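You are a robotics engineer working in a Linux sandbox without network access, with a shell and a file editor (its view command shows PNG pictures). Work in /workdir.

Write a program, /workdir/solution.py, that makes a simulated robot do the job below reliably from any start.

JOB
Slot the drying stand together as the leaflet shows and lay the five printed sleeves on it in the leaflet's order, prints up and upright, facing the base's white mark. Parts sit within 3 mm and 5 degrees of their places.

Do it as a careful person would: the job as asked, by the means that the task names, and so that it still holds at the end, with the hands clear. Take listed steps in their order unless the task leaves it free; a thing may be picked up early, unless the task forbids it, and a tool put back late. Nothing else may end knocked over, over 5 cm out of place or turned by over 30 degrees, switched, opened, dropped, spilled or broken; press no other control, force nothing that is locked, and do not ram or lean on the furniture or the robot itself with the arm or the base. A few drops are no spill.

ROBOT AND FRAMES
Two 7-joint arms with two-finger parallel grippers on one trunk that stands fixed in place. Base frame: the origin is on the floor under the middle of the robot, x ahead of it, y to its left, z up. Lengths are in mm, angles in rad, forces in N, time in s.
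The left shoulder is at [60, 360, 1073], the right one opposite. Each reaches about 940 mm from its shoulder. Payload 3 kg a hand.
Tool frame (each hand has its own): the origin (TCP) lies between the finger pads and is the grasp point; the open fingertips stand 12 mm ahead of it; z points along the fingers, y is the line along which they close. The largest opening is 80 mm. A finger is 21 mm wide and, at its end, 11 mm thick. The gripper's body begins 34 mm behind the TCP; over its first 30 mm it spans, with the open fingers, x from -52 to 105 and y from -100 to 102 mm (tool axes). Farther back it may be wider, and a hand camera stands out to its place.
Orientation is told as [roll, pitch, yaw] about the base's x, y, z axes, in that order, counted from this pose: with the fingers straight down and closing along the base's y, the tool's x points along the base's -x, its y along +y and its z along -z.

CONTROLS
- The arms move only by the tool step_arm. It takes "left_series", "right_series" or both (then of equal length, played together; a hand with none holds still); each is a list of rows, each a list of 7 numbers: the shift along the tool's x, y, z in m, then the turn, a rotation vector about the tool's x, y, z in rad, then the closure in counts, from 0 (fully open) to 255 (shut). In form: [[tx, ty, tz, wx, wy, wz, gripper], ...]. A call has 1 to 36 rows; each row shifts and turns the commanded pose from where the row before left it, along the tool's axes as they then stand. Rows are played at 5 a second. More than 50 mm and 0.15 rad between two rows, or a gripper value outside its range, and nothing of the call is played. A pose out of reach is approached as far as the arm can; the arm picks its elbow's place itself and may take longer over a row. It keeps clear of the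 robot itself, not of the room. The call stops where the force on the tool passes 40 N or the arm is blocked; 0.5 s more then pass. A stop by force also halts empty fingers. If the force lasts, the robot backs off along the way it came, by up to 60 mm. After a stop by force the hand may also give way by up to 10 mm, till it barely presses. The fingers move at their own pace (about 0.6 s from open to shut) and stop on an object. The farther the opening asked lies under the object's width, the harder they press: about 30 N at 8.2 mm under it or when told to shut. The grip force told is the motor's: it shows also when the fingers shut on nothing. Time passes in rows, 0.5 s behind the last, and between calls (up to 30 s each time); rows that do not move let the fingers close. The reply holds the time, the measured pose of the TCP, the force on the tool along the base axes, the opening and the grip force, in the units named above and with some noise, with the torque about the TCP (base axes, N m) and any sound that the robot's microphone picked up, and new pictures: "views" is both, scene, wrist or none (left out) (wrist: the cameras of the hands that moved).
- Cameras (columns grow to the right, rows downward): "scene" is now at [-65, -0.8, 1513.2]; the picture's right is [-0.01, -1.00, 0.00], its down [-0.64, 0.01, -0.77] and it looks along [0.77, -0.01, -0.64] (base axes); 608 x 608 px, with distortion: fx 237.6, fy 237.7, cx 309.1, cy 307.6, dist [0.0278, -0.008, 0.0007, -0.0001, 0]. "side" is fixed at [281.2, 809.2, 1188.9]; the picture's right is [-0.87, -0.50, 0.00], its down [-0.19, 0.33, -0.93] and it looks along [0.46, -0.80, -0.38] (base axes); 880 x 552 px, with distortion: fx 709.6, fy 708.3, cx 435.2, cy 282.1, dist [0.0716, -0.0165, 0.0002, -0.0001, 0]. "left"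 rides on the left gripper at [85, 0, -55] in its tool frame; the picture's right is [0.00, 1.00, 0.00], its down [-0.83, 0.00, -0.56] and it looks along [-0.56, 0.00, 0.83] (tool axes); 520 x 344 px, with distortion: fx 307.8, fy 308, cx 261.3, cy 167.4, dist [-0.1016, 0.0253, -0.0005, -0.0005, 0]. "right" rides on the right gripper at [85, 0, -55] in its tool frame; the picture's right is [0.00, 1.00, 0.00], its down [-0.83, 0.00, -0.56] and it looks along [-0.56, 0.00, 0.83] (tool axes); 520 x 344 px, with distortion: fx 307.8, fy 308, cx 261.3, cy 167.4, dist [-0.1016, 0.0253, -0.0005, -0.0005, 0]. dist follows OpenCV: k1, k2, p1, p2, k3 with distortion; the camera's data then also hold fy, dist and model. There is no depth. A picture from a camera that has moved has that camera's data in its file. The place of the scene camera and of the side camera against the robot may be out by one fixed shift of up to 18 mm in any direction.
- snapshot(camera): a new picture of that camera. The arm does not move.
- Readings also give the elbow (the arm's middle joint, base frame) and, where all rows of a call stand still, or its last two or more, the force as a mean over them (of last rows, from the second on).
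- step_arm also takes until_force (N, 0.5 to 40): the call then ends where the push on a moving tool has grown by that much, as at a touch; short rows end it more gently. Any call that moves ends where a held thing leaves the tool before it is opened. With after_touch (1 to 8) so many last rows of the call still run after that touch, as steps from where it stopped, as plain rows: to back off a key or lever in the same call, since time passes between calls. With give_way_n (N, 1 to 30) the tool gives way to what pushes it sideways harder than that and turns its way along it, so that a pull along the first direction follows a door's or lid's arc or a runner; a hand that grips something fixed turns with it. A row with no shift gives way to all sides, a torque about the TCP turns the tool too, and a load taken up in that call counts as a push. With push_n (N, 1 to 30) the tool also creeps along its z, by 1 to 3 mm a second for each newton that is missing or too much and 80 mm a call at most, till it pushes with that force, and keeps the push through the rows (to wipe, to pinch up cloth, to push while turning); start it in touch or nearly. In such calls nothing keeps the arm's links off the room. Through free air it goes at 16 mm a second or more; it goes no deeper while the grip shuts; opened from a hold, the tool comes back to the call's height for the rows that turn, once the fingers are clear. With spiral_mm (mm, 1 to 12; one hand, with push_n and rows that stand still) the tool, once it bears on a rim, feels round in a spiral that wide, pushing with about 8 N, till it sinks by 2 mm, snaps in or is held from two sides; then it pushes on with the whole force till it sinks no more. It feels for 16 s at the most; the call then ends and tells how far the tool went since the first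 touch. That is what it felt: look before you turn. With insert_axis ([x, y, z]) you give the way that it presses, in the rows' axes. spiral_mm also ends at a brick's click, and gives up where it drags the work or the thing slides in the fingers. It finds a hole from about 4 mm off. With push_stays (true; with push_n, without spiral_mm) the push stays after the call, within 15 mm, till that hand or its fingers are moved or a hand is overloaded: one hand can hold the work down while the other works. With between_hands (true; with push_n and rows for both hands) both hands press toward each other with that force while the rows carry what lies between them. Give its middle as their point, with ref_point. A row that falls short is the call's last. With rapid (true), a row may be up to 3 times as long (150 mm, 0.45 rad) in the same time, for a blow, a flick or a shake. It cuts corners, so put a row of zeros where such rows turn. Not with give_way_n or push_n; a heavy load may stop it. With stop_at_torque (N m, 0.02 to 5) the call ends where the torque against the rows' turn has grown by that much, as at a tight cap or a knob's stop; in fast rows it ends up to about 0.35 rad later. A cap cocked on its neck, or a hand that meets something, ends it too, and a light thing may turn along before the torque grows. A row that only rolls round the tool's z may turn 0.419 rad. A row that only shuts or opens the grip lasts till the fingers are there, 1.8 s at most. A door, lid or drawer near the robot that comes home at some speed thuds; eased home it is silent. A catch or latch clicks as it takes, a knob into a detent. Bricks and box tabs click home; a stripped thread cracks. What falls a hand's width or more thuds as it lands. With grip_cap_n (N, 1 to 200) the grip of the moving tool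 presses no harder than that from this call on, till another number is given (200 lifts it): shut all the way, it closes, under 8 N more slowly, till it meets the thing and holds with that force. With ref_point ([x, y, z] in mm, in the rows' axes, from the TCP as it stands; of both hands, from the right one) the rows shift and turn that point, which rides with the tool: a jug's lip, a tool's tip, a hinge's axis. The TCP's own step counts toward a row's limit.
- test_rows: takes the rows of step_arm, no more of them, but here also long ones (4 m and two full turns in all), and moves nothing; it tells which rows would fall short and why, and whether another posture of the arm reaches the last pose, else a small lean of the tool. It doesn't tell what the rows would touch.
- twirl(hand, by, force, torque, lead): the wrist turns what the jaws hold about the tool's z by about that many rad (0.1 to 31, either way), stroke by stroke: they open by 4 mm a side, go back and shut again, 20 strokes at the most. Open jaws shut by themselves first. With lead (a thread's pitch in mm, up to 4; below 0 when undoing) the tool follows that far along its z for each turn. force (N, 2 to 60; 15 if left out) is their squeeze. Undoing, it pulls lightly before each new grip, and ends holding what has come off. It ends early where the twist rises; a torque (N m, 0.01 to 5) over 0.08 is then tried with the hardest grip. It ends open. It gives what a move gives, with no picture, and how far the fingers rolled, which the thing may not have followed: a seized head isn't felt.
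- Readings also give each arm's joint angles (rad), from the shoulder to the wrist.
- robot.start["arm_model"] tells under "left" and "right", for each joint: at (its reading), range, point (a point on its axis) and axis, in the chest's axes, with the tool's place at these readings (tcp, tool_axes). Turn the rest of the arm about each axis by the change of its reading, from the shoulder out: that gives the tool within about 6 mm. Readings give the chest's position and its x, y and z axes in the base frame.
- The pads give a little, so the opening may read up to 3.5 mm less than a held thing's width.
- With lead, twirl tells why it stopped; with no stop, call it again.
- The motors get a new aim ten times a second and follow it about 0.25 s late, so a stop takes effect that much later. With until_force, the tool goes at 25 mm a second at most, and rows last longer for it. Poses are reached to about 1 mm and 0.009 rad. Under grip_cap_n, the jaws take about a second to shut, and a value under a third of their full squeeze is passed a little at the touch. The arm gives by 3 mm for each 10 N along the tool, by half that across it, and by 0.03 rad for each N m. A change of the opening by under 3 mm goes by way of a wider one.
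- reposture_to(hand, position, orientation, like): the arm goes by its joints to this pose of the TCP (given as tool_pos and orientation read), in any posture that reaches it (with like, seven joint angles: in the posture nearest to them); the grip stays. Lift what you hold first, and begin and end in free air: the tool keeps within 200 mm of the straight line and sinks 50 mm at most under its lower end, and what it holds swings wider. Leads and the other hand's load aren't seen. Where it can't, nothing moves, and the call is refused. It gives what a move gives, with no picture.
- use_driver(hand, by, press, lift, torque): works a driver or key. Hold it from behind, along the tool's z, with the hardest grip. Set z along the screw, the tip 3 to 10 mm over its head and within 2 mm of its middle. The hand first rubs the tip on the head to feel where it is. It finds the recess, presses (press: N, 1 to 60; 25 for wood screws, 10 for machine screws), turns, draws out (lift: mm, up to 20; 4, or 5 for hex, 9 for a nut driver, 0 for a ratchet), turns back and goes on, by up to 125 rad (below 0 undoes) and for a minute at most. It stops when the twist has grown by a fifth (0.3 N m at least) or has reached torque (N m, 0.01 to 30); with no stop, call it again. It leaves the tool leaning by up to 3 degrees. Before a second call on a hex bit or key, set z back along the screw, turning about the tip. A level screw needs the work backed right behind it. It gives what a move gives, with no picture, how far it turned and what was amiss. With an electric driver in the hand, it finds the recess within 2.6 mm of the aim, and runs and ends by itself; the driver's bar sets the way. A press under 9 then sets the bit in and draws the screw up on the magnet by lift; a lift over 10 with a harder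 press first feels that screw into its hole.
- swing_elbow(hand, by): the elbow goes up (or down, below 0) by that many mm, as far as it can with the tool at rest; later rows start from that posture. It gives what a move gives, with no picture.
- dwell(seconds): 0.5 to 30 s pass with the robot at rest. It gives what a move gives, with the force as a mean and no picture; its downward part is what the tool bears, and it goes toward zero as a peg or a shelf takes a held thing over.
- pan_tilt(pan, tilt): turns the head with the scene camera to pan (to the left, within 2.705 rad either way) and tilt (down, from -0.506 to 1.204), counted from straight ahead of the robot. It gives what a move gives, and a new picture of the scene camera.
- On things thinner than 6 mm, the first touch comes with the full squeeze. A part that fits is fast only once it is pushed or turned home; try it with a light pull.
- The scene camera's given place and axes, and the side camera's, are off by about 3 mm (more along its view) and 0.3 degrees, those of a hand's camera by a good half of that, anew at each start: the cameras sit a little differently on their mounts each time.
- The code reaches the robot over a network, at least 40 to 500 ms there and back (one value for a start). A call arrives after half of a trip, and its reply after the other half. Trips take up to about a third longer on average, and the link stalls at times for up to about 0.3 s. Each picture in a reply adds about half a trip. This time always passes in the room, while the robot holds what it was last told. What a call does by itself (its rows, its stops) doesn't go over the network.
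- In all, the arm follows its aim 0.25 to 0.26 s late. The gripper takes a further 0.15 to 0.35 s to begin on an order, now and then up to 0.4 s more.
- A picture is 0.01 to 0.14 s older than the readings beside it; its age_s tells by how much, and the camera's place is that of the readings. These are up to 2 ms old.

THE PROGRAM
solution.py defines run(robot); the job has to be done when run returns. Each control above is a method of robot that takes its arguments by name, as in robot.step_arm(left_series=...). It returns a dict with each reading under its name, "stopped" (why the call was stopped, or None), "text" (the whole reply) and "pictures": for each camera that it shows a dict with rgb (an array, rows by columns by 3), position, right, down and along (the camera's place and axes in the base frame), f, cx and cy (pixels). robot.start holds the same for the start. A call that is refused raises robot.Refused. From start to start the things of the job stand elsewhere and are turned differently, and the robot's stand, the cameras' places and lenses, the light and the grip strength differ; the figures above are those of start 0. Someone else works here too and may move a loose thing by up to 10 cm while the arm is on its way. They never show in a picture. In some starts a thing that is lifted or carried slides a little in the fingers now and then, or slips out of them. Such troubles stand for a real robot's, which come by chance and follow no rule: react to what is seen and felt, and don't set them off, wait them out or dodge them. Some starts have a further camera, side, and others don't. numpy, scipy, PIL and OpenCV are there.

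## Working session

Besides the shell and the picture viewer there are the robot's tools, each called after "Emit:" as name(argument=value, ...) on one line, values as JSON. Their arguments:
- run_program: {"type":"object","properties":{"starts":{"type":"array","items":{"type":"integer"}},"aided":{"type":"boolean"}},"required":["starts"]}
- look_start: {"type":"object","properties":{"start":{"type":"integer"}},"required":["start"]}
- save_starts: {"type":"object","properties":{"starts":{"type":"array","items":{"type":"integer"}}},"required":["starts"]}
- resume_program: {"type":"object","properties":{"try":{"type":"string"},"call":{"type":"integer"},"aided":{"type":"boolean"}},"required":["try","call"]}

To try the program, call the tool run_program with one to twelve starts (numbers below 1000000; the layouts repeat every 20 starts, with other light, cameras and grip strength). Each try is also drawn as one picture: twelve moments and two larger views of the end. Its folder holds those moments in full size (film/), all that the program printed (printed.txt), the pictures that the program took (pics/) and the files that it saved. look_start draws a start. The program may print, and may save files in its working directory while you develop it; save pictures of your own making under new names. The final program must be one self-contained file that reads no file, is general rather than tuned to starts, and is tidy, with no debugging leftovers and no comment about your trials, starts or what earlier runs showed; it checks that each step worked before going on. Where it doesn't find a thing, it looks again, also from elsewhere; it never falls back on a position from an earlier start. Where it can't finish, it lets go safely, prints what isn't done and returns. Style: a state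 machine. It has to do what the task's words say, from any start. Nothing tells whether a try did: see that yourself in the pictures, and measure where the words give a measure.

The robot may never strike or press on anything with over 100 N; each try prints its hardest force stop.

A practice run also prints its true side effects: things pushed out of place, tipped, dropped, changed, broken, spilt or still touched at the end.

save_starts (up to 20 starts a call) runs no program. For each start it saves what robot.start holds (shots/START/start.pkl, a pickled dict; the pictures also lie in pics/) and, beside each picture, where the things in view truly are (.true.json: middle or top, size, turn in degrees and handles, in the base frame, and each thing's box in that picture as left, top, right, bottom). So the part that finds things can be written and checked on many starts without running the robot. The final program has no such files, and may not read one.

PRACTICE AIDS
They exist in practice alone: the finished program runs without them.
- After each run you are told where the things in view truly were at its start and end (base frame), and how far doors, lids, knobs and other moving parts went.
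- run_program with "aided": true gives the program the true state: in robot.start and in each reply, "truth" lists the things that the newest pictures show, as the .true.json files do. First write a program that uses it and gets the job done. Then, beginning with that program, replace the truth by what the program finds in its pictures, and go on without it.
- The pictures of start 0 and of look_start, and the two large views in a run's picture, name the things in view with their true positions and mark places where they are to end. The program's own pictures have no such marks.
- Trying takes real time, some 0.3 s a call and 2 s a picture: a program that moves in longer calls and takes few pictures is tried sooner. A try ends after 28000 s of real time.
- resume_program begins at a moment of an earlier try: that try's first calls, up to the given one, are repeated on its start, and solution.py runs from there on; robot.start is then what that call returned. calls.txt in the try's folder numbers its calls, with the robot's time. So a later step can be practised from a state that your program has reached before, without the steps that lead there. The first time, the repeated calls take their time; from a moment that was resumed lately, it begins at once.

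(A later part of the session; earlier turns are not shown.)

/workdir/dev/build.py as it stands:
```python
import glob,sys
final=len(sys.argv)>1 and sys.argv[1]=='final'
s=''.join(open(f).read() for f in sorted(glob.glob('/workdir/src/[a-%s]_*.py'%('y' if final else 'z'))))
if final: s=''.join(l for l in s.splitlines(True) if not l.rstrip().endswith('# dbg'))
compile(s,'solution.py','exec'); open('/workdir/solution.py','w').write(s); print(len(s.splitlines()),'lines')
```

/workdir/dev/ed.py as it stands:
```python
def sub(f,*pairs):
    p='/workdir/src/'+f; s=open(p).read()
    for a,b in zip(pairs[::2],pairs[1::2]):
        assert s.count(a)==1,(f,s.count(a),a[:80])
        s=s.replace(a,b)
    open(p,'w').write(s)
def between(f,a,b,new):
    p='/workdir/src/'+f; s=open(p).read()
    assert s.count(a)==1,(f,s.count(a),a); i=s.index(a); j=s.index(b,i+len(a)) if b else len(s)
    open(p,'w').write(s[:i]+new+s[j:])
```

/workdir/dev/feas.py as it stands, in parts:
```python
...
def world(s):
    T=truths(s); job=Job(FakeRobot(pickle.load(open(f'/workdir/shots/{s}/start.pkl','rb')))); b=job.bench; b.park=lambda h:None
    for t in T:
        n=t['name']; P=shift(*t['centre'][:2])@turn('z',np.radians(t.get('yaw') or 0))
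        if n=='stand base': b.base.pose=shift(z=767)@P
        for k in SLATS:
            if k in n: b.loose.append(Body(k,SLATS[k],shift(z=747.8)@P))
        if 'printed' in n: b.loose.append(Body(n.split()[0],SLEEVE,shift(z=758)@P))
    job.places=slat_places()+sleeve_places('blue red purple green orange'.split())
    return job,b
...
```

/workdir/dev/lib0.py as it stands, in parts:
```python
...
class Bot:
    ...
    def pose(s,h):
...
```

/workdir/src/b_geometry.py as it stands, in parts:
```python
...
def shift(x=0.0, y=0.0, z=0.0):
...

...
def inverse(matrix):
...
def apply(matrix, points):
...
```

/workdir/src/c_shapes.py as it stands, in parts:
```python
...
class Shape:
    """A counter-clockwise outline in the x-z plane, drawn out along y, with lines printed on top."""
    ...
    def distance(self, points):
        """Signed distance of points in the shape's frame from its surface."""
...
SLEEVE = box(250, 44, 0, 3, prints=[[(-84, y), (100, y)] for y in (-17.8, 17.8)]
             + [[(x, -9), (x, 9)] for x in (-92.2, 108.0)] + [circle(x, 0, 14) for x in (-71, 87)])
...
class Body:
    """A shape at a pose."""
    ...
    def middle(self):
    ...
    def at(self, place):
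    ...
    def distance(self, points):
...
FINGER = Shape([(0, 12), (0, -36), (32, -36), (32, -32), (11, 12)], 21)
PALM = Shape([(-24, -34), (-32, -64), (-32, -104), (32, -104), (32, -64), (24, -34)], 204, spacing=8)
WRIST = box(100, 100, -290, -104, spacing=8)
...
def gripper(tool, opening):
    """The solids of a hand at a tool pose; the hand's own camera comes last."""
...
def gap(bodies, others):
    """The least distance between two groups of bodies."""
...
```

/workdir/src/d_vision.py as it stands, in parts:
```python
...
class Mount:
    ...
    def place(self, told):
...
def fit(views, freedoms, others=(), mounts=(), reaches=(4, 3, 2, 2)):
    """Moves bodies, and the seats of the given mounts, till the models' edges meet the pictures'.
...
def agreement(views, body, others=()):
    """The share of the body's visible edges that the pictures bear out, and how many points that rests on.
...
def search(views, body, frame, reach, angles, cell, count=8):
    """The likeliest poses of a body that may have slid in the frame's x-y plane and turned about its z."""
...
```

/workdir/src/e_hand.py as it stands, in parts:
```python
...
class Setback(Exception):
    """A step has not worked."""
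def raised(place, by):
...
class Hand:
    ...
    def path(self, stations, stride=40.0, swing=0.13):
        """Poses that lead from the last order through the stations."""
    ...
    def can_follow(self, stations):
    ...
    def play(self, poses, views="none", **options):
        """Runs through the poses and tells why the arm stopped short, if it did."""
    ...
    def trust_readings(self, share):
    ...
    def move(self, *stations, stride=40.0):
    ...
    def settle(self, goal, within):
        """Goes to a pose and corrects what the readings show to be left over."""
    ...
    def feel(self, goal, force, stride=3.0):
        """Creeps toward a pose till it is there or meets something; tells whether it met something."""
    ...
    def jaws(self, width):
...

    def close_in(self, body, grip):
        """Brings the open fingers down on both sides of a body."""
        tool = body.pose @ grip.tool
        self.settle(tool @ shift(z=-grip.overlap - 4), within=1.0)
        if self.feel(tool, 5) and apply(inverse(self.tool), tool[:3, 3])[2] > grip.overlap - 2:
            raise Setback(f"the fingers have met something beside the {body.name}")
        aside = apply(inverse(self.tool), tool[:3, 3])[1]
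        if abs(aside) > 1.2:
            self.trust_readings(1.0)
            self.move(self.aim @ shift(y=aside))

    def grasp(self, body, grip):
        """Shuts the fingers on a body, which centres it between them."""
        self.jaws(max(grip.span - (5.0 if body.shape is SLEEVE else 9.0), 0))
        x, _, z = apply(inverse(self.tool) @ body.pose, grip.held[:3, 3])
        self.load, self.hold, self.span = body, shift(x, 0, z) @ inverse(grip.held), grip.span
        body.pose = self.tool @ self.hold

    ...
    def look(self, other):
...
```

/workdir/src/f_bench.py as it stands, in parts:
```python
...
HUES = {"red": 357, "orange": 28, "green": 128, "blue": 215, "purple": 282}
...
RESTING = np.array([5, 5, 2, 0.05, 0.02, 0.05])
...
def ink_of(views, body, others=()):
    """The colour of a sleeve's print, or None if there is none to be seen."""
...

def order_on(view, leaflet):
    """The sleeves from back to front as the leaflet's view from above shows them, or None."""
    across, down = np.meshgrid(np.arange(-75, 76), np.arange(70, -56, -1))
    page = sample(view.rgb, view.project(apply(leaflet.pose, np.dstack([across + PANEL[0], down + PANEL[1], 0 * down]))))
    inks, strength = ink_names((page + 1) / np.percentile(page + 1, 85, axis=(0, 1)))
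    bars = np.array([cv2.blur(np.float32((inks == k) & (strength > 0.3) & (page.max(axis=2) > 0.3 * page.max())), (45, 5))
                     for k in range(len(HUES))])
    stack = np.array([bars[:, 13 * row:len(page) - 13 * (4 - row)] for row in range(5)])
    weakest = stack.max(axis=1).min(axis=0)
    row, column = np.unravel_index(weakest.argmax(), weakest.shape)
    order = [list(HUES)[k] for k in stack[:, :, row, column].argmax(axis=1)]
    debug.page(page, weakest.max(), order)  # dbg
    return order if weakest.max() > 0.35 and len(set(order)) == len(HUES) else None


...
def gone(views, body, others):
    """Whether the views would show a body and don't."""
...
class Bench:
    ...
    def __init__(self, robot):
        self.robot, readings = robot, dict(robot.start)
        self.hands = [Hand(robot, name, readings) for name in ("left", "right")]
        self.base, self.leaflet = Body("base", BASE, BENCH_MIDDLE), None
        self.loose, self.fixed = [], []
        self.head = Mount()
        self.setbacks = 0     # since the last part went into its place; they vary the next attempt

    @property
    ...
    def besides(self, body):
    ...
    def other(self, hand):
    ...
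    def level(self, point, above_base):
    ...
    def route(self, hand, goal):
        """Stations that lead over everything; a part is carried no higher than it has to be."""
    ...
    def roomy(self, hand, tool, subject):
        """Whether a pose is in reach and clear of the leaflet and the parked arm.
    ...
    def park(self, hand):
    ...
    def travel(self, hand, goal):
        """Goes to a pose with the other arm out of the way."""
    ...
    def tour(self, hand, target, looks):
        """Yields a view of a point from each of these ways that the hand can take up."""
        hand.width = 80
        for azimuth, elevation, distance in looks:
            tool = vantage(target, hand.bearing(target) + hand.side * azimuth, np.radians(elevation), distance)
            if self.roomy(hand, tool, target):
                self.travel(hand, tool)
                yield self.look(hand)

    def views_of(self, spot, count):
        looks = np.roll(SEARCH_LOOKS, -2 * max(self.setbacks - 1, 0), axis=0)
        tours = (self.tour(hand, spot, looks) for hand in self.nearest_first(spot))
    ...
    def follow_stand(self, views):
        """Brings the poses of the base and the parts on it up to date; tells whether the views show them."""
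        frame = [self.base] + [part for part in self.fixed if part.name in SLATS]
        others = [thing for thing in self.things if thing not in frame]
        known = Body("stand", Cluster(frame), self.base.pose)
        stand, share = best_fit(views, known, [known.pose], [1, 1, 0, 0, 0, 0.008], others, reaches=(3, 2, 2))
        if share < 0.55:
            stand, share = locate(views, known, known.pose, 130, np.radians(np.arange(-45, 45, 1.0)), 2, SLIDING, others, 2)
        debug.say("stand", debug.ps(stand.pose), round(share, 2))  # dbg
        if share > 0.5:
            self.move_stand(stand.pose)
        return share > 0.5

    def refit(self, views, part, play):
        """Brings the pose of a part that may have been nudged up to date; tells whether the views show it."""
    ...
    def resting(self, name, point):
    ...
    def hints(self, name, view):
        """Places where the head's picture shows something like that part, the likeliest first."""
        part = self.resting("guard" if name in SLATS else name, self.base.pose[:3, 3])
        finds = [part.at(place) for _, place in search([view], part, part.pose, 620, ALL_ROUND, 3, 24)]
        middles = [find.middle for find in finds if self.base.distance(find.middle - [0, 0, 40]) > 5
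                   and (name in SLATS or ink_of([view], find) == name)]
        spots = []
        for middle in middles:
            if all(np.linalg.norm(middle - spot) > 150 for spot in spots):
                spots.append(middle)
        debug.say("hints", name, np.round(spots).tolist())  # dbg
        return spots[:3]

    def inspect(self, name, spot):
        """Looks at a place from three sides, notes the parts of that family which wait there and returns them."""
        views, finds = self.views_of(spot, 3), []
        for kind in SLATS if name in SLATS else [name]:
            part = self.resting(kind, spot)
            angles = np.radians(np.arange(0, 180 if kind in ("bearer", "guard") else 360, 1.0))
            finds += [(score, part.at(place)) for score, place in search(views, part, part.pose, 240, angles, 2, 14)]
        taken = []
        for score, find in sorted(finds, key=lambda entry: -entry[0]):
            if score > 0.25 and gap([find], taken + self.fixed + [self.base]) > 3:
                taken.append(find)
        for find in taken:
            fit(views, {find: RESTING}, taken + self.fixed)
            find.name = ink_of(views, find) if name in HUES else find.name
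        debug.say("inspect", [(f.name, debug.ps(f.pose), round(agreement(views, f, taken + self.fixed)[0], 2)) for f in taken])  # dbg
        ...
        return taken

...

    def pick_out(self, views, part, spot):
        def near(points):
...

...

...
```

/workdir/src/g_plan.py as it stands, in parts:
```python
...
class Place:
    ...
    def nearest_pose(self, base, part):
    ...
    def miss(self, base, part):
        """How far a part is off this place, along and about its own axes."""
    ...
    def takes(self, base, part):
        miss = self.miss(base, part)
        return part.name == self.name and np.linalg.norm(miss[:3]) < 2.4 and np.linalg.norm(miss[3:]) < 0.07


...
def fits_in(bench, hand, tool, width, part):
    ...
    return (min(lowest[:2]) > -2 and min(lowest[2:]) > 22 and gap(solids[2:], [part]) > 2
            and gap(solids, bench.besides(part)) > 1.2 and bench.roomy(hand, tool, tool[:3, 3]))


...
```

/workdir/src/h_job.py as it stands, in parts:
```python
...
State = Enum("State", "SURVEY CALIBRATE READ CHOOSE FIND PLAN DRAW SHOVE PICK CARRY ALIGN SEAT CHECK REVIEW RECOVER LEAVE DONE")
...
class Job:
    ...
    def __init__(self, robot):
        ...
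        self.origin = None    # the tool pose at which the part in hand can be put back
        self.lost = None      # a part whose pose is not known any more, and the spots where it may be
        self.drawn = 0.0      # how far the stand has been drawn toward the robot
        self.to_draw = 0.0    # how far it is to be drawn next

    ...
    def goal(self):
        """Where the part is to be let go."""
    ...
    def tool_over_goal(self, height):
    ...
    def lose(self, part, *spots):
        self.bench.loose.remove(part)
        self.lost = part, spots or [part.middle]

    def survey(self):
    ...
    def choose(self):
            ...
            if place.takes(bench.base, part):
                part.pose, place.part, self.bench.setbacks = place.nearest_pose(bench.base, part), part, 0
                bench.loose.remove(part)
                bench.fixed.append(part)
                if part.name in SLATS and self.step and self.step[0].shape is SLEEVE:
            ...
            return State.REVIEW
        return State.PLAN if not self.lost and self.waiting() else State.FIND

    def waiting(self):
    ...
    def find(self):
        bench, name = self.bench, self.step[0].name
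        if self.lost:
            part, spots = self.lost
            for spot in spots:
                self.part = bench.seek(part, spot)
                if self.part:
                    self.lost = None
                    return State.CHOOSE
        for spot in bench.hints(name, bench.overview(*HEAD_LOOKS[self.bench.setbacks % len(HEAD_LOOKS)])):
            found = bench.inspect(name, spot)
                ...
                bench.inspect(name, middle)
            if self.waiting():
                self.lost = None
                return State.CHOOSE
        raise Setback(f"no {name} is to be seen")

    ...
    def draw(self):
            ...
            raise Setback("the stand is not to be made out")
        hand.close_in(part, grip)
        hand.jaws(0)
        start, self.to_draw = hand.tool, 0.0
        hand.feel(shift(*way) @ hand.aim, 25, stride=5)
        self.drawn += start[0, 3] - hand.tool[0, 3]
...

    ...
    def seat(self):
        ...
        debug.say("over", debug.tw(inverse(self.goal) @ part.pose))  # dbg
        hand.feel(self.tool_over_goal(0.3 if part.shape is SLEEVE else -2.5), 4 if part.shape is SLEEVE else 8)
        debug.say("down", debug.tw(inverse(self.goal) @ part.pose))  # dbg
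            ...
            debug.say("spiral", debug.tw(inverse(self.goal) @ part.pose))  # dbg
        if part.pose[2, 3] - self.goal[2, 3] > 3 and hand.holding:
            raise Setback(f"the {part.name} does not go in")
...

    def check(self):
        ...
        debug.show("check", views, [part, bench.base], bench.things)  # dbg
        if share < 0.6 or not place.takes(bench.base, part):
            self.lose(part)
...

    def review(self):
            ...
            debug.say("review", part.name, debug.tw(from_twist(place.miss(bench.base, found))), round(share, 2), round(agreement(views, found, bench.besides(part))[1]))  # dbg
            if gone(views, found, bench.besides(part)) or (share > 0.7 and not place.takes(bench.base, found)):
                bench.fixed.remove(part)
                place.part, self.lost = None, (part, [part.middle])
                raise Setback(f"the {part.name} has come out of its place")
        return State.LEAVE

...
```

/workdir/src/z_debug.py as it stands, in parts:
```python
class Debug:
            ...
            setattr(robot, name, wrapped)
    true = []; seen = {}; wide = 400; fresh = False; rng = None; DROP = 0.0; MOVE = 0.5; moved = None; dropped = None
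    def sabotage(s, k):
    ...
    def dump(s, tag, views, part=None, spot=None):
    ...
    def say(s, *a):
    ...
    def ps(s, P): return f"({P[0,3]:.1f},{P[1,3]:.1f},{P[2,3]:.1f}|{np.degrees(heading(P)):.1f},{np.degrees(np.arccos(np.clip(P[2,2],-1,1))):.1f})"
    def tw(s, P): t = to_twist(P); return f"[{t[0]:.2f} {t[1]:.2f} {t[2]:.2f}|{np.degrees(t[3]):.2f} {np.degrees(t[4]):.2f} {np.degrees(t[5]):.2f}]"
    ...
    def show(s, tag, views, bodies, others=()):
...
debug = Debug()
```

```bash
cd /workdir && cp -r src /tmp/src_v4 && python3 - <<'E'
import sys; sys.path.insert(0,'dev')
from ed import *
sub('f_bench.py','''        self.loose, self.fixed = [], []
''','''        self.loose, self.fixed = [], []
        self.lost = []        # parts whose poses are not known any more, each with a spot where it may be
        self.bumps = []       # where the fingertips have met something unknown
''','''            if self.roomy(hand, tool, target):
                self.travel(hand, tool)
                yield self.look(hand)
''','''            if self.roomy(hand, tool, target):
                self.park(self.other(hand))
                if hand.can_follow(self.route(hand, tool)):
                    self.travel(hand, tool)
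                    yield self.look(hand)
''','''        if share > 0.5:
            part.pose = found.pose
        return share > 0.5

    def measure_hold''','''        shown = share > max(0.7 - 0.04 * self.setbacks, 0.5) and not other_ink(views, found, self.besides(part))
        if shown:
            part.pose = found.pose
        return shown

    def measure_hold''','''def order_on(''','''def other_ink(views, part, others):
    """Whether a part is a sleeve that shows another colour than the one it is taken for."""
    return part.shape is SLEEVE and ink_of(views, part, others) not in (None, part.name)


def order_on(''','''        middles = [find.middle for find in finds if self.base.distance(find.middle - [0, 0, 40]) > 5
                   and''','''        middles = [find.middle for find in finds if self.base.distance(find.middle - [0, 0, 40]) > 5
                   and find.middle[0] > self.base.middle[0] - 220 and''')
between('f_bench.py','    def inspect(self','    def pick_out(','''    def take_stock(self, views, name, spot):
        """Notes the parts of that family which the views show at rest near a spot, and returns the new ones."""
        debug.dump("stock", views, spot=spot)  # dbg
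        finds, taken = [], []
        for kind in SLATS if name in SLATS else [name]:
            part = self.resting(kind, spot)
            angles = np.radians(np.arange(0, 180 if kind in ("bearer", "guard") else 360, 1.0))
            finds += [(score, part.at(place)) for score, place in search(views, part, part.pose, 240, angles, 2, 14)]
        finds = [find for score, find in sorted(finds, key=lambda entry: -entry[0]) if score > 0.25]
        for _ in range(3):
            fresh = []
            for find in finds:
                if gap([find], self.things + taken + fresh) > 3:
                    fresh.append(find)
            finds, others = [find for find in finds if find not in fresh], self.things + taken + fresh
            for find in fresh:
                fit(views, {find: RESTING}, others)
                find.name = ink_of(views, find, self.things) if name in HUES else find.name
            debug.say("inspect", [(f.name, debug.ps(f.pose), np.round(agreement(views, f, others), 2).tolist()) for f in fresh])  # dbg
            taken += [find for find in fresh if find.name and np.all(np.greater(agreement(views, find, others), (0.6, 60)))]
        debug.show("inspect", views, taken)  # dbg
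        self.loose = [part for part in self.loose if part.name in SLATS or part.name not in [find.name for find in taken]] + taken
        return taken

    # Parts that have fallen or been moved, and may lie any way up.

    def lose(self, part, *spots):
        self.loose = [other for other in self.loose if other is not part]
        self.lost = [(part, spot) for spot in spots or [part.middle]] + self.lost

    def lose_gone(self, views):
        """Gives up the poses of the loose parts that the views no longer show, and returns those parts."""
        moved = [part for part in self.loose if gone(views, part, self.things) or other_ink(views, part, self.things)]
        debug.say("gone", [part.name for part in moved])  # dbg
        for part in moved:
            self.lose(part)
        return moved

    def inspect(self, name, spot):
        views = self.views_of(spot, 3)
        self.lose_gone(views)
        return self.take_stock(views, name, spot)

    def seek(self, part, spot):
        """Looks for a lost part near a spot, and for what has moved with it; returns it if it is there."""
        views = self.views_of(self.level(spot, 10)[:3, 3], 4)
        self.follow_stand(views)
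        debug.dump("seek", views, part=part, spot=spot)  # dbg
        found = self.pick_out(views, part, spot)
        moved = self.lose_gone(views)
        if moved:
            for name in {other.name if other.shape is SLEEVE else "guard": 0 for other in moved}:
                found = next((find for find in self.take_stock(views, name, spot) if find.name == part.name), found)
            found = found or self.pick_out(views, part, spot)
        if found:
            self.lost = [entry for entry in self.lost if entry[0] is not part]
        return found

''')
sub('f_bench.py','''            for name in {other.name if other.shape is SLEEVE else "guard": 0 for other in moved}:
                found = next((find for find in self.take_stock(views, name, spot) if find.name == part.name), found)
            found = found or self.pick_out(views, part, spot)
''','''            families = {other.shape is SLEEVE: other.name for other in moved}
            taken = [find for name in families.values() for find in self.take_stock(views, name, spot)]
            found = found or next((find for find in taken if find.name == part.name), None) or self.pick_out(views, part, spot)
''')
sub('g_plan.py','''            and gap(solids, bench.besides(part)) > 1.2 and''','''            and gap(solids, bench.besides(part) + bench.bumps) > 1.2 and''')
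sub('h_job.py','''        self.lost = None      # a part whose pose is not known any more, and the spots where it may be
''','''        self.astray = False   # whether the part has got away and is still to be sought
''','''        self.bench.loose.remove(part)
        self.lost = part, spots or [part.middle]
''','''        self.bench.lose(part, *spots)
        self.astray = True
''','''place.nearest_pose(bench.base, part), part, 0
''','''place.nearest_pose(bench.base, part), part, 0
                bench.bumps = []
''','if not self.lost and self.waiting()','if not self.astray and self.waiting()','''        if self.lost:
            part, spots = self.lost
            for spot in spots:
                self.part = bench.seek(part, spot)
                if self.part:
                    self.lost = None
                    return State.CHOOSE
''','''        for part, spot in [entry for entry in bench.lost if entry[0].name == name][:5]:
            self.part = bench.seek(part, spot)
            if self.part:
                self.astray = False
                return State.CHOOSE
''','''            if self.waiting():
                self.lost = None
''','''            if self.waiting():
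                self.astray = False
''','''        hand.close_in(part, grip)
        hand.grasp(part, grip)
        if not hand.holding:
''','''        if not hand.close_in(part, grip):
            if not giver:
                bench.bumps += [finger.at(raised(finger.pose, -3)) for finger in gripper(hand.tool, hand.opening)[:2]]
                self.lose(part)
            raise Setback(f"the fingers have met something beside the {part.name}")
        hand.grasp(part, grip)
        if not hand.holding:
''','''        hand.close_in(part, grip)
        hand.jaws(0)
''','''        if not hand.close_in(part, grip):
            raise Setback(f"the fingers have met something beside the {part.name}")
        hand.jaws(0)
''','''            if gone(views, found, bench.besides(part)) or (share > 0.7 and not place.takes(bench.base, found)):
                bench.fixed.remove(part)
                place.part, self.lost = None, (part, [part.middle])
''','''            if gone(views, found, bench.besides(part)) or (share > 0.7 and not place.takes(bench.base, found)):
                bench.fixed.remove(part)
                place.part = None
                self.lose(part)
''','''        if share < 0.6 or not place.takes(bench.base, part):''','''        if share < 0.6 or not place.takes(bench.base, part) or other_ink(views, part, bench.besides(part)):''')
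between('e_hand.py','    def close_in(self','    def grasp(','''    def close_in(self, body, grip):
        """Brings the open fingers down on both sides of a body; tells whether they get there."""
        tool = body.pose @ grip.tool
        if self.feel(tool @ shift(z=-grip.overlap - 4), 5, stride=5):
            return False
        self.settle(tool @ shift(z=-grip.overlap - 4), within=1.0)
        if self.feel(tool, 5) and apply(inverse(self.tool), tool[:3, 3])[2] > grip.overlap - 2:
            return False
        aside = apply(inverse(self.tool), tool[:3, 3])[1]
        if abs(aside) > 1.2:
            self.trust_readings(1.0)
            self.move(self.aim @ shift(y=aside))
        return True

''')
E
python3 dev/build.py; python3 dev/pl.py runs/020_start46/d0473_seek.pkl 2>&1 | tail
```

```text
1993 lines
runs/020_start46/d0473_seek.pkl purple
   sought purple (790.6,-341.2,758.2|-91.9,0.6) 0.98
   truth sought purple printed sleeve [791.0, -342.0, 759.0] -92.0 0 mine [ 790.6 -341.2  759.7] (790.6,-341.2,758.2|-91.9,0.6)
   refit orange [3.95 2.39 -0.37|0.28 0.18 -0.34] 0.18
   17s
   State.SHOVE 20s
   shove right [ -1. -30.   0.] (790.6,-341.2,773.7|-136.9,180.0) True
   plan purple right  grip [46.   0.  10.5] [[0.97, -0.0, -0.24], [-0.24, 0.0, -0.97]] 53 slack [52, 171]
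   State.PICK 20s
```

```bash
cd /workdir && python3 - <<'E'
import sys; sys.path.insert(0,'dev')
from ed import *
sub('c_shapes.py','''PALM = Shape(''','''BUMP = Shape([(0, 16), (0, 11), (11, 11), (11, 16)], 21)
PALM = Shape(''')
sub('h_job.py','''[finger.at(raised(finger.pose, -3)) for finger in''','''[Body("bump", BUMP, finger.pose) for finger in''')
sub('z_debug.py','DROP = 0.0; MOVE = 0.5','DROP = 0.25; MOVE = 0.4')
E
python3 dev/build.py
```

```text
1994 lines
```

Emit:
run_program(starts=[46,42,48,49], aided=true)

```text
start 46: the program ran to its end; ended at 1331 s after 681 calls; force stops 0; side effects: none; picture: runs/021_start46/film.png
truly, at the start (base frame, mm): stand base middle [687.0, -1.0, 753.0], turned -92.0 degrees; cross bearer middle [672.0, 277.0, 772.0], turned 3.0 degrees; cross bearer middle [674.0, 241.0, 772.0], turned 3.0 degrees; cross bearer middle [676.0, 205.0, 772.0], turned 3.0 degrees; toothed rail middle [667.0, 349.0, 776.0], turned 3.0 degrees; side guard middle [663.0, 421.0, 776.0], turned 3.0 degrees; toothed rail middle [670.0, 313.0, 776.0], turned 3.0 degrees; side guard middle [665.0, 385.0, 776.0], turned 3.0 degrees; orange printed sleeve middle [722.0, -339.0, 759.0], turned -92.0 degrees; green printed sleeve middle [518.0, -333.0, 759.0], turned -92.0 degrees; purple printed sleeve middle [790.0, -342.0, 759.0], turned -92.0 degrees; red printed sleeve middle [654.0, -337.0, 759.0], turned -92.0 degrees; blue printed sleeve middle [586.0, -335.0, 759.0], turned -92.0 degrees; sleeve board middle [654.0, -337.0, 749.0], turned -92.0 degrees; slat board middle [670.0, 313.0, 749.0], turned -87.0 degrees
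truly, at the end (base frame, mm): stand base middle [687.0, -1.0, 753.0], turned -92.0 degrees; cross bearer middle [687.0, -2.0, 779.0], turned 88.0 degrees; cross bearer middle [587.0, 2.0, 779.0], turned -92.0 degrees; cross bearer middle [787.0, -6.0, 779.0], turned -92.0 degrees; toothed rail middle [690.0, 68.0, 803.0], turned -2.0 degrees; side guard middle [692.0, 131.0, 803.0], turned -2.0 degrees; toothed rail middle [684.0, -72.0, 803.0], turned -2.0 degrees; side guard middle [682.0, -135.0, 803.0], turned -2.0 degrees; orange printed sleeve middle [590.0, 2.0, 821.0], turned -92.0 degrees; green printed sleeve middle [640.0, -1.0, 821.0], turned -92.0 degrees; purple printed sleeve middle [690.0, -1.0, 821.0], turned -92.0 degrees; red printed sleeve middle [740.0, -5.0, 821.0], turned -92.0 degrees; blue printed sleeve middle [790.0, -7.0, 821.0], turned -92.0 degrees
pick: the bearer is not where it was
carry: the bearer has left the fingers
pick: the rail is not where it was
carry: the rail has left the fingers
pick: the guard is not where it was
carry: the blue has left the fingers
pick: the red is not where it was
pick: the orange is not where it was
carry: the orange has left the fingers
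all done

start 42: the program ran to its end; ended at 1115 s after 571 calls; force stops 0; side effects: none; picture: runs/021_start42/film.png
truly, at the start (base frame, mm): stand base middle [503.0, 105.0, 753.0], turned -90.0 degrees; cross bearer middle [522.0, 373.0, 772.0], turned -2.0 degrees; cross bearer middle [521.0, 337.0, 772.0], turned -2.0 degrees; cross bearer middle [519.0, 301.0, 772.0], turned -2.0 degrees; toothed rail middle [525.0, 445.0, 776.0], turned -2.0 degrees; side guard middle [527.0, 517.0, 776.0], turned -2.0 degrees; toothed rail middle [523.0, 409.0, 776.0], turned -2.0 degrees; side guard middle [526.0, 481.0, 776.0], turned -2.0 degrees; orange printed sleeve middle [600.0, -211.0, 759.0], turned -95.0 degrees; green printed sleeve middle [397.0, -193.0, 759.0], turned -95.0 degrees; purple printed sleeve middle [668.0, -217.0, 759.0], turned -95.0 degrees; red printed sleeve middle [532.0, -205.0, 759.0], turned -95.0 degrees; blue printed sleeve middle [465.0, -199.0, 759.0], turned -95.0 degrees; slat board middle [523.0, 409.0, 749.0], turned -92.0 degrees; sleeve board middle [532.0, -205.0, 749.0], turned -95.0 degrees; leaflet middle [840.0, 79.0, 873.0], turned -88.0 degrees
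truly, at the end (base frame, mm): stand base middle [502.0, 104.0, 753.0], turned -90.0 degrees; cross bearer middle [402.0, 105.0, 779.0], turned -90.0 degrees; cross bearer middle [502.0, 105.0, 779.0], turned -90.0 degrees; cross bearer middle [602.0, 104.0, 779.0], turned -90.0 degrees; toothed rail middle [501.0, 35.0, 803.0], turned 0.0 degrees; side guard middle [503.0, 237.0, 803.0], turned 0.0 degrees; toothed rail middle [502.0, 175.0, 803.0], turned 0.0 degrees; side guard middle [500.0, -29.0, 803.0], turned 0.0 degrees; orange printed sleeve middle [405.0, 105.0, 821.0], turned -90.0 degrees; green printed sleeve middle [455.0, 104.0, 821.0], turned -90.0 degrees; purple printed sleeve middle [505.0, 103.0, 821.0], turned -90.0 degrees; red printed sleeve middle [555.0, 103.0, 821.0], turned -90.0 degrees; blue printed sleeve middle [605.0, 102.0, 821.0], turned -90.0 degrees; slat board middle [523.0, 409.0, 749.0], turned -92.0 degrees; sleeve board middle [532.0, -205.0, 749.0], turned -95.0 degrees
pick: the rail is not where it was
carry: the rail has left the fingers
pick: the rail is not where it was
pick: the guard is not where it was
pick: the blue is not where it was
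pick: the red is not where it was
pick: the green is not where it was
all done

start 48: the program ran to its end; ended at 1578 s after 785 calls; force stops 0; side effects: none; picture: runs/021_start48/film.png
truly, at the start (base frame, mm): stand base middle [564.0, -60.0, 753.0], turned -93.0 degrees; cross bearer middle [562.0, 224.0, 772.0], turned 0.0 degrees; cross bearer middle [562.0, 188.0, 772.0], turned 0.0 degrees; cross bearer middle [562.0, 152.0, 772.0], turned 0.0 degrees; toothed rail middle [562.0, 296.0, 776.0], turned 0.0 degrees; side guard middle [562.0, 368.0, 776.0], turned 0.0 degrees; toothed rail middle [562.0, 260.0, 776.0], turned 0.0 degrees; side guard middle [562.0, 332.0, 776.0], turned 0.0 degrees; orange printed sleeve middle [654.0, -372.0, 759.0], turned -92.0 degrees; green printed sleeve middle [450.0, -364.0, 759.0], turned -92.0 degrees; purple printed sleeve middle [722.0, -374.0, 759.0], turned -92.0 degrees; red printed sleeve middle [586.0, -369.0, 759.0], turned -92.0 degrees; blue printed sleeve middle [518.0, -367.0, 759.0], turned -92.0 degrees; slat board middle [562.0, 260.0, 749.0], turned -90.0 degrees; sleeve board middle [586.0, -369.0, 749.0], turned -92.0 degrees
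truly, at the end (base frame, mm): stand base middle [564.0, -60.0, 753.0], turned -93.0 degrees; cross bearer middle [464.0, -56.0, 779.0], turned -93.0 degrees; cross bearer middle [564.0, -60.0, 779.0], turned -93.0 degrees; cross bearer middle [664.0, -65.0, 779.0], turned 87.0 degrees; toothed rail middle [567.0, 10.0, 803.0], turned -3.0 degrees; side guard middle [570.0, 73.0, 803.0], turned 177.0 degrees; toothed rail middle [561.0, -130.0, 803.0], turned -3.0 degrees; side guard middle [557.0, -193.0, 803.0], turned 177.0 degrees; orange printed sleeve middle [468.0, -56.0, 821.0], turned -93.0 degrees; green printed sleeve middle [517.0, -60.0, 821.0], turned -93.0 degrees; purple printed sleeve middle [567.0, -62.0, 821.0], turned -93.0 degrees; red printed sleeve middle [617.0, -63.0, 821.0], turned -93.0 degrees; blue printed sleeve middle [667.0, -65.0, 821.0], turned -93.0 degrees; sleeve board middle [586.0, -369.0, 749.0], turned -92.0 degrees; slat board middle [562.0, 260.0, 749.0], turned -90.0 degrees
pick: the bearer is not where it was
carry: the bearer has left the fingers
pick: the bearer is not where it was
pick: the rail is not where it was
carry: the rail has left the fingers
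pick: the guard is not where it was
plan: the right arm has not arrived: None
carry: the guard has left the fingers
pick: the fingers have met something beside the guard
pick: the blue is not where it was
pick: the red is not where it was
check: the green is not seen to sit in its place
all done

start 49: the program ran to its end; ended at 1318 s after 732 calls; force stops 0; side effects: none; picture: runs/021_start49/film.png
truly, at the start (base frame, mm): stand base middle [497.0, -46.0, 753.0], turned -86.0 degrees; cross bearer middle [512.0, 224.0, 772.0], turned 0.0 degrees; cross bearer middle [512.0, 188.0, 772.0], turned 0.0 degrees; cross bearer middle [512.0, 152.0, 772.0], turned 0.0 degrees; toothed rail middle [512.0, 296.0, 776.0], turned 0.0 degrees; side guard middle [512.0, 368.0, 776.0], turned 0.0 degrees; toothed rail middle [512.0, 260.0, 776.0], turned 0.0 degrees; side guard middle [512.0, 332.0, 776.0], turned 0.0 degrees; orange printed sleeve middle [592.0, -387.0, 759.0], turned -92.0 degrees; green printed sleeve middle [388.0, -379.0, 759.0], turned -92.0 degrees; purple printed sleeve middle [660.0, -389.0, 759.0], turned -92.0 degrees; red printed sleeve middle [524.0, -384.0, 759.0], turned -92.0 degrees; blue printed sleeve middle [456.0, -381.0, 759.0], turned -92.0 degrees; slat board middle [512.0, 260.0, 749.0], turned -90.0 degrees; sleeve board middle [524.0, -384.0, 749.0], turned -92.0 degrees; leaflet middle [824.0, -38.0, 873.0], turned -87.0 degrees
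truly, at the end (base frame, mm): stand base middle [498.0, -47.0, 753.0], turned -86.0 degrees; cross bearer middle [398.0, -55.0, 779.0], turned 94.0 degrees; cross bearer middle [498.0, -47.0, 779.0], turned 94.0 degrees; cross bearer middle [598.0, -40.0, 779.0], turned -86.0 degrees; toothed rail middle [493.0, 22.0, 803.0], turned 4.0 degrees; side guard middle [488.0, 85.0, 803.0], turned 4.0 degrees; toothed rail middle [503.0, -117.0, 803.0], turned 4.0 degrees; side guard middle [508.0, -180.0, 803.0], turned 4.0 degrees; orange printed sleeve middle [402.0, -53.0, 821.0], turned -86.0 degrees; green printed sleeve middle [452.0, -51.0, 821.0], turned -86.0 degrees; purple printed sleeve middle [502.0, -49.0, 821.0], turned -86.0 degrees; red printed sleeve middle [551.0, -43.0, 821.0], turned -86.0 degrees; blue printed sleeve middle [601.0, -41.0, 821.0], turned -86.0 degrees; sleeve board middle [524.0, -384.0, 749.0], turned -92.0 degrees; slat board middle [512.0, 260.0, 749.0], turned -90.0 degrees; green t-shirt middle [548.0, 587.0, 766.0]
pick: the bearer is not where it was
carry: the bearer has left the fingers
carry: the bearer has left the fingers
carry: the rail has left the fingers
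carry: the guard has left the fingers
pick: the guard is not where it was
pick: the red is not where it was
carry: the red has left the fingers
pick: the purple is not where it was
pick: the orange is not where it was
carry: the orange has left the fingers
all done
```

```bash
cd /workdir && python3 - <<'E'
import re,glob,numpy as np
np.set_printoptions(precision=2,suppress=True,linewidth=200)
for tag in ('check','review'):
  for kinds in (('blue','red','purple','green','orange'),('bearer',),('rail',),('guard',)):
    R=[]
    for f in sorted(glob.glob('runs/01[6-9]*/log.txt')+glob.glob('runs/02*/log.txt')):
        for l in open(f):
            m=re.match(rf'   {tag} (\w+) \[(.*)\|(.*)\] ([\d.]+)',l)
            if m and m[1] in kinds and float(m[4])>.6: R.append([float(x) for x in (m[2]+' '+m[3]).split()])
    R=np.array(R); n=np.linalg.norm(R[:,:3],axis=1)
    print(tag,kinds[0],len(R),'median',np.median(R,0),'sd',R[n<5].std(0),'top',np.sort(n)[-8:])
E
grep -B22 "check purple" runs/021_start49/log.txt | grep -v best_fit | cut -c1-170; grep "review" runs/021_start49/log.txt
```

```text
check blue 59 median [ 0.3   0.54  0.41  0.57 -0.02  0.  ] sd [0.81 0.24 0.27 0.46 0.09 0.1 ] top [1.54 1.58 1.6  1.63 1.64 1.75 1.76 2.82]
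check bearer 42 median [-0.03 -0.09  0.04 -0.11  0.02 -0.03] sd [0.37 0.39 0.33 1.18 0.09 0.09] top [0.8  0.81 0.86 0.89 0.96 1.02 1.13 1.18]
check rail 25 median [ 0.09 -0.13  0.26  0.13  0.08  0.04] sd [0.36 0.23 0.36 0.25 0.07 0.13] top [0.72 0.81 0.87 0.88 0.89 0.95 0.98 1.3 ]
check guard 24 median [-0.01 -0.02 -0.07  0.24  0.   -0.01] sd [0.5  0.36 0.3  0.78 0.06 0.12] top [0.76 0.82 0.82 0.83 0.95 1.03 1.18 1.26]
review blue 60 median [ 0.32  0.52  0.27  0.72 -0.07  0.04] sd [0.79 0.21 0.49 0.43 0.11 0.1 ] top [1.56 1.65 1.65 1.67 1.7  1.89 1.99 2.14]
review bearer 12 median [ 0.04 -0.07 -0.03  0.08  0.07  0.09] sd [0.19 0.18 0.33 0.16 0.15 0.15] top [0.39 0.45 0.46 0.47 0.48 0.5  0.56 0.72]
review rail 24 median [ 0.41  0.    0.13 -0.15  0.08 -0.01] sd [0.21 0.25 0.23 0.3  0.12 0.11] top [0.65 0.67 0.69 0.79 0.82 0.82 0.88 0.98]
review guard 24 median [-0.08  0.02  0.15 -0.06  0.03  0.01] sd [0.41 0.23 0.34 0.79 0.13 0.07] top [0.72 0.75 0.79 0.84 0.87 0.95 1.05 1.16]
   held purple moved [0.02 -0.24 0.56|-0.89 0.62 -0.11] 0.9 [[0.95, 142.14], [0.94, 113.0]]
   truth held purple printed sleeve [501.0, -49.0, 877.0] -86.0 22 mine [500.9 -47.4 877.4] (501.5,-47.3,876.0|-85.6,21.0)
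   stand (497.8,-48.0,767.2|-85.7,0.0) 0.81
SEAT purple call=591 t=1019.6 wall=1195
     NEW 592 purple printed sleeve [501.0, -49.0, 849.0] -86.0 23
     #592 right n=6 to [500.9 -64.6 852.4] err [-0.1 -0.2 -1.1] [ 0.24  0.1  -0.03] F[0.5, 0.3, -0.1] open 43.1 g16.4 {'until_force': 5}   
     #593 right n=1 to [500.9 -64.6 851.4] err [-0.2 -0.1  0.1] [ 0.24  0.1  -0.03] F[0.2, -0.3, -0.1] open 43.1 g16.0    
   over [0.07 9.24 23.37|-0.08 0.22 -0.13]
     NEW 594 purple printed sleeve [501.0, -50.0, 824.0] -86.0 23
     #594 right n=9 to [500.9 -64.6 826.7] err [ 0.1 -0.7 -0.2] [ 0.37 -0.41  0.03] F[-0.4, -0.2, -1.1] open 43.1 g16.5 {'until_force': 4}   
   down [0.69 0.14 0.13|0.43 0.32 -0.10]
     NEW 595 purple printed sleeve [502.0, -49.0, 821.0] -86.0 30
     #595 right n=3 to [500.9 -64.9 826.6] err [-0.  -0.3 -0.1] [-0.3  -0.25  0.02] F[0.2, 0.2, -0.5] open 53.0 g0.1    
     #596 right n=3 to [491.  -62.4 849.4] err [-0.3  0.4  0.2] [-0.3  -0.25  0.02] F[0.6, -0.9, 0.8] open 53.0 g0.0    
CHECK purple call=596 t=1029.7 wall=1206
     #597 right n=3 to [490.9 -62.2 934.5] err [-0.7 -1.5  0.6] [ 0.17 -0.08  0.  ] F[-0.2, -0.1, -0.5] open 80.3 g0.0    
     #598 left n=1 to [ 389.3  145.  1029.8] err [ 0.2  0.1 -0.4] [-0.15  0.03  0.13] F[0.0, 0.1, 0.0] open 79.9 g0.1    
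     #599 right n=1 to [490.2 -63.7 935.1] err [0.1 0.4 0. ] [-0.    0.    0.11] F[-0.3, -0.9, 0.8] open 80.3 g0.0    
   stand (497.8,-47.9,767.2|-85.7,0.0) 0.81
   check purple [1.33 0.86 0.38|0.73 -0.12 -0.03] 0.97
   review bearer [-0.40 0.09 -0.11|-0.09 0.00 0.03] 0.5 23
   review bearer [-0.10 -0.07 -0.19|0.09 0.41 0.31] 0.67 28
   review bearer [-0.24 0.18 -0.42|-0.03 -0.13 0.04] 0.5 16
   review rail [0.69 0.01 -0.02|-0.04 0.14 0.11] 0.86 228
   review rail [0.50 0.44 0.07|-0.09 0.22 0.15] 0.87 213
   review guard [-0.24 0.08 -0.22|-0.33 -0.02 0.01] 0.93 544
   review guard [-0.58 -0.03 -0.16|0.18 -0.01 0.02] 0.88 486
   review blue [0.85 0.75 -0.78|0.08 -0.07 -0.01] 0.98 742
   review red [-0.97 0.70 -0.47|0.67 -0.17 0.01] 0.95 887
   review purple [1.32 0.70 -0.36|0.82 -0.15 0.02] 0.96 979
   review green [-0.64 0.66 -0.25|0.64 -0.16 0.04] 0.98 924
   review orange [-1.76 0.66 -0.19|0.57 -0.15 0.07] 0.94 925
```

```bash
cd /workdir && grep -B12 -A8 "SETBACK the right arm" runs/021_start48/log.txt | grep -v best_fit | cut -c1-190; grep -B24 -A3 "SETBACK the green is not seen" runs/021_start48/log.txt | cut -c1-200; grep -h "ELBOW\|swung" runs/021*/log.txt | cut -c1-200; grep -c swing runs/021*/log.txt
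```

```text
CHECK guard call=403 t=768.1 wall=862
     #404 left n=3 to [ 558.3 -193.1  930. ] err [-1.5 -0.9  0. ] [-0.06 -0.11 -0.  ] F[0.0, 0.0, -0.8] open 79.7 g0.1    
     #405 right n=1 to [ 465.8 -356.7 1041.6] err [-0.2  0.   0. ] [ 0.04 -0.15 -0.26] F[-0.1, -0.1, 0.2] open 79.9 g0.1    
     #406 left n=1 to [ 556.8 -194.   930. ] err [0.1 0.  0. ] [ 0.01  0.11 -0.  ] F[-0.3, -0.1, 0.0] open 79.7 g0.1    
   stand (563.4,-60.6,767.0|-92.4,0.0) 0.82
   check guard [-0.04 -0.05 -0.12|0.30 0.04 0.01] 0.91
CHOOSE guard call=406 t=771.8 wall=866
CHOOSE guard call=406 t=771.8 wall=866
PLAN guard call=406 t=771.8 wall=866
     #407 right n=11 to [ 320. -380. 1080.] err [110.9  18.6 -30.4] [ 4.13 -9.7  46.  ] F[-0.7, -0.2, -0.4] open 79.9 g0.0    
   SETBACK the right arm has not arrived: None
RECOVER guard call=407 t=773.6 wall=868
     #408 left n=3 to [ 556.8 -194.   930. ] err [0.3 0.2 0. ] [ 0.01  0.11 -0.  ] F[-0.1, 0.2, 0.2] open 79.7 g0.1    
     #409 left n=4 to [ 556.4 -193.8  965. ] err [ 0.9  0.6 -1. ] [0.01 0.11 0.  ] F[-0.7, 0.3, -0.2] open 79.7 g0.1    
     #410 right n=3 to [ 430.9 -361.4 1049.6] err [0.4 0.1 0. ] [ 0.04 -0.04  0.11] F[-0.3, -0.6, 0.5] open 79.9 g0.0    
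     #411 right n=4 to [ 426.6 -365.9 1084. ] err [ 1.1 -0.   0.4] [ 0.04 -0.04  0.11] F[-0.4, -0.1, -0.8] open 79.9 g0.0    
CHOOSE guard call=411 t=779.8 wall=873
PLAN guard call=411 t=779.8 wall=873
     #412 right n=9 to [ 320. -380. 1080.] err [0.4 0.  0. ] [ 0.29  0.11 -0.  ] F[-0.4, -0.3, 0.0] open 79.9 g0.1    
   stand (564.0,-59.9,767.0|-92.4,0.0) 0.86
SEAT green call=689 t=1359.8 wall=1524
     NEW 690 green printed sleeve [515.0, -56.0, 852.0] -92.0 24
     #690 right n=5 to [514.4 -74.9 853. ] err [-1.9  3.4  2.7] [-0.04 -0.04  0.31] F[0.0, -0.1, -0.3] open 43.1 g19.9 {'until_force': 5}   
     #691 right n=1 to [514.4 -74.9 852. ] err [-0.8  1.9  1.3] [-0.04 -0.04  0.31] F[-0.4, 0.2, 0.2] open 43.1 g20.5    
     #692 right n=1 to [514.4 -74.9 852. ] err [-0.8  1.1  0.5] [-0.04 -0.04 -0.2 ] F[0.0, -0.5, -0.6] open 43.1 g20.0    
     #693 right n=1 to [514.4 -74.9 852. ] err [-0.8  1.   0.5] [-0.04 -0.04 -0.2 ] F[1.0, -0.4, -0.5] open 43.1 g20.3    
     #694 right n=1 to [514.4 -74.9 852. ] err [-0.9  1.2 -0.6] [-0.04 -0.04 -0.2 ] F[-0.9, -0.2, -0.5] open 43.1 g20.2    
     #695 right n=1 to [514.4 -74.9 852. ] err [0.2 0.  0.7] [-0.04 -0.04  0.31] F[-0.5, -0.3, -0.8] open 43.1 g19.9    
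   over [-0.05 9.69 23.75|0.04 0.09 0.30]
     NEW 696 green printed sleeve [517.0, -61.0, 824.0] -92.0 24
     #696 right n=9 to [514.4 -74.9 827.3] err [ 0.3 -2.3 -0.2] [-0.04 -0.04  0.31] F[-0.2, 0.3, -0.2] open 43.1 g19.8 {'until_force': 4}   
   down [2.24 0.29 -0.06|0.04 0.09 0.30]
     NEW 697 green printed sleeve [517.0, -61.0, 821.0] -93.0 30
     #697 right n=3 to [514.5 -75.9 827.2] err [ 0.1 -1.3 -0.2] [-0.02 -0.02  0.18] F[-0.1, 0.0, 0.5] open 52.9 g0.1    
     #698 right n=3 to [504.2 -75.2 850. ] err [ 0.1 -1.  -0.9] [-0.02 -0.02  0.18] F[-0.5, -0.2, 0.3] open 52.9 g0.1    
CHECK green call=698 t=1375.6 wall=1546
     #699 right n=3 to [504.3 -75.6 934.6] err [-0.8 -0.3  0.9] [0.11 0.1  0.11] F[0.6, 0.3, -0.4] open 80.1 g0.0    
     #700 left n=1 to [ 420.4  105.2 1066.9] err [ 1.  -1.3  0.2] [ 0. -0. -0.] F[-0.4, -0.4, 0.0] open 80.2 g0.0    
     #701 right n=1 to [503.5 -75.9 935.5] err [-0.   0.4  0.1] [-0.12 -0.11  0.  ] F[0.5, 0.1, 0.6] open 80.1 g0.0    
     best_fit stand 1 [('(564.2,-59.9,767.0|-92.4,0.0)', 0.87)]
   stand (564.2,-59.9,767.0|-92.4,0.0) 0.87
     best_fit green 2 [('(518.2,-60.8,820.0|-92.3,30.6)', 0.88), ('(518.2,-60.7,820.1|-92.3,31.0)', 0.86)]
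   check green [2.75 0.55 0.31|0.63 0.06 -0.01] 0.88
   SETBACK the green is not seen to sit in its place
RECOVER green call=701 t=1379.5 wall=1551
     #702 left n=3 to [ 420.4  105.2 1066.9] err [ 1.  -1.3  0.2] [ 0. -0. -0.] F[-0.3, -0.9, -0.4] open 80.2 g0.0    
     #703 left n=4 to [ 416.3  112.4 1100.9] err [ 1.1 -1.1 -1.1] [ 0.  0. -0.] F[1.0, 0.0, -0.6] open 80.2 g0.0    
     ELBOW left [250.3, 415.0, 1332.7]
     ELBOW left [245.7, 427.3, 1335.5]
     ELBOW right [282.6, -412.4, 1308.2]
     ELBOW left [123.5, 413.2, 1387.9]
     ELBOW right [258.6, -432.7, 1321.0]
runs/021_start42/log.txt:10
runs/021_start46/log.txt:9
runs/021_start48/log.txt:13
runs/021_start49/log.txt:10
```

```bash
cd /workdir && python3 - <<'E'
import sys; sys.path.insert(0,'dev')
from ed import *
between('h_job.py','''        hand.feel(self.tool_over_goal(0.3 if part.shape is SLEEVE''','''        if part.pose[2, 3] - self.goal[2, 3] > 3 and hand.holding:''','''        if part.shape is SLEEVE:
            if not hand.feel(self.tool_over_goal(3.5), 4):
                hand.settle(self.tool_over_goal(3.5), within=0.8)
                hand.feel(self.tool_over_goal(0.3), 4)
        else:
            hand.feel(self.tool_over_goal(-2.5), 8)
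            if part.pose[2, 3] - self.goal[2, 3] > 3 and hand.holding:
                debug.say("before spiral", debug.tw(inverse(self.goal) @ part.pose))  # dbg
                hand.play([hand.aim] * 4, push_n=10, spiral_mm=2.5, insert_axis=list(-hand.aim[2, :3]))
        debug.say("down", debug.tw(inverse(self.goal) @ part.pose))  # dbg
''')
sub('g_plan.py','np.linalg.norm(miss[:3]) < 2.4','np.linalg.norm(miss[:3]) < 2.2')
sub('z_debug.py','DROP = 0.25; MOVE = 0.4','DROP = 0.0; MOVE = 0.0')
E
python3 dev/build.py
cat > dev/ok.py <<'E'
# ok.py <<< "truly, at the end" lines : errors of the parts against the base
import sys,re,numpy as np
for l in sys.stdin:
    if 'at the end' not in l: continue
    T=[(m[0].strip(),np.array(eval(m[1])),float(m[2])) for m in re.findall(r'(?:: |; )([a-z ]+) middle (\[[^\]]*\]), turned (-?[\d.]+)',l)]
    b=[t for t in T if t[0]=='stand base'][0]; 
    P=[t for t in T if t[0] in('cross bearer','toothed rail','side guard') or 'printed' in t[0]]
    best=None
    for yaw in b[2]+np.arange(-.5,.51,.05):
        a=np.radians(yaw); R=np.array([[np.cos(a),np.sin(a),0],[-np.sin(a),np.cos(a),0],[0,0,1]]); E=[]
        for n,c,y in P:
            q=R@(c-[*b[1][:2],0])
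            G={'cross bearer':[(0,y_,779) for y_ in(-100,0,100)],'toothed rail':[(x,0,803) for x in(-70,70)],'side guard':[(x,0,803) for x in(-133,133)]}.get(n) or [(0,103-50*'blue red purple green orange'.split().index(n.split()[0]),821)]
            E.append(min(np.linalg.norm(q-g) for g in G))
        s=sum(e*e for e,p in zip(E,P) if 'printed' not in p[0])
        if best is None or s<best[0]: best=(s,E)
    print(len(P),'parts, worst %.1f'%max(best[1]),np.round(best[1],1))
E
```

```text
1999 lines
```

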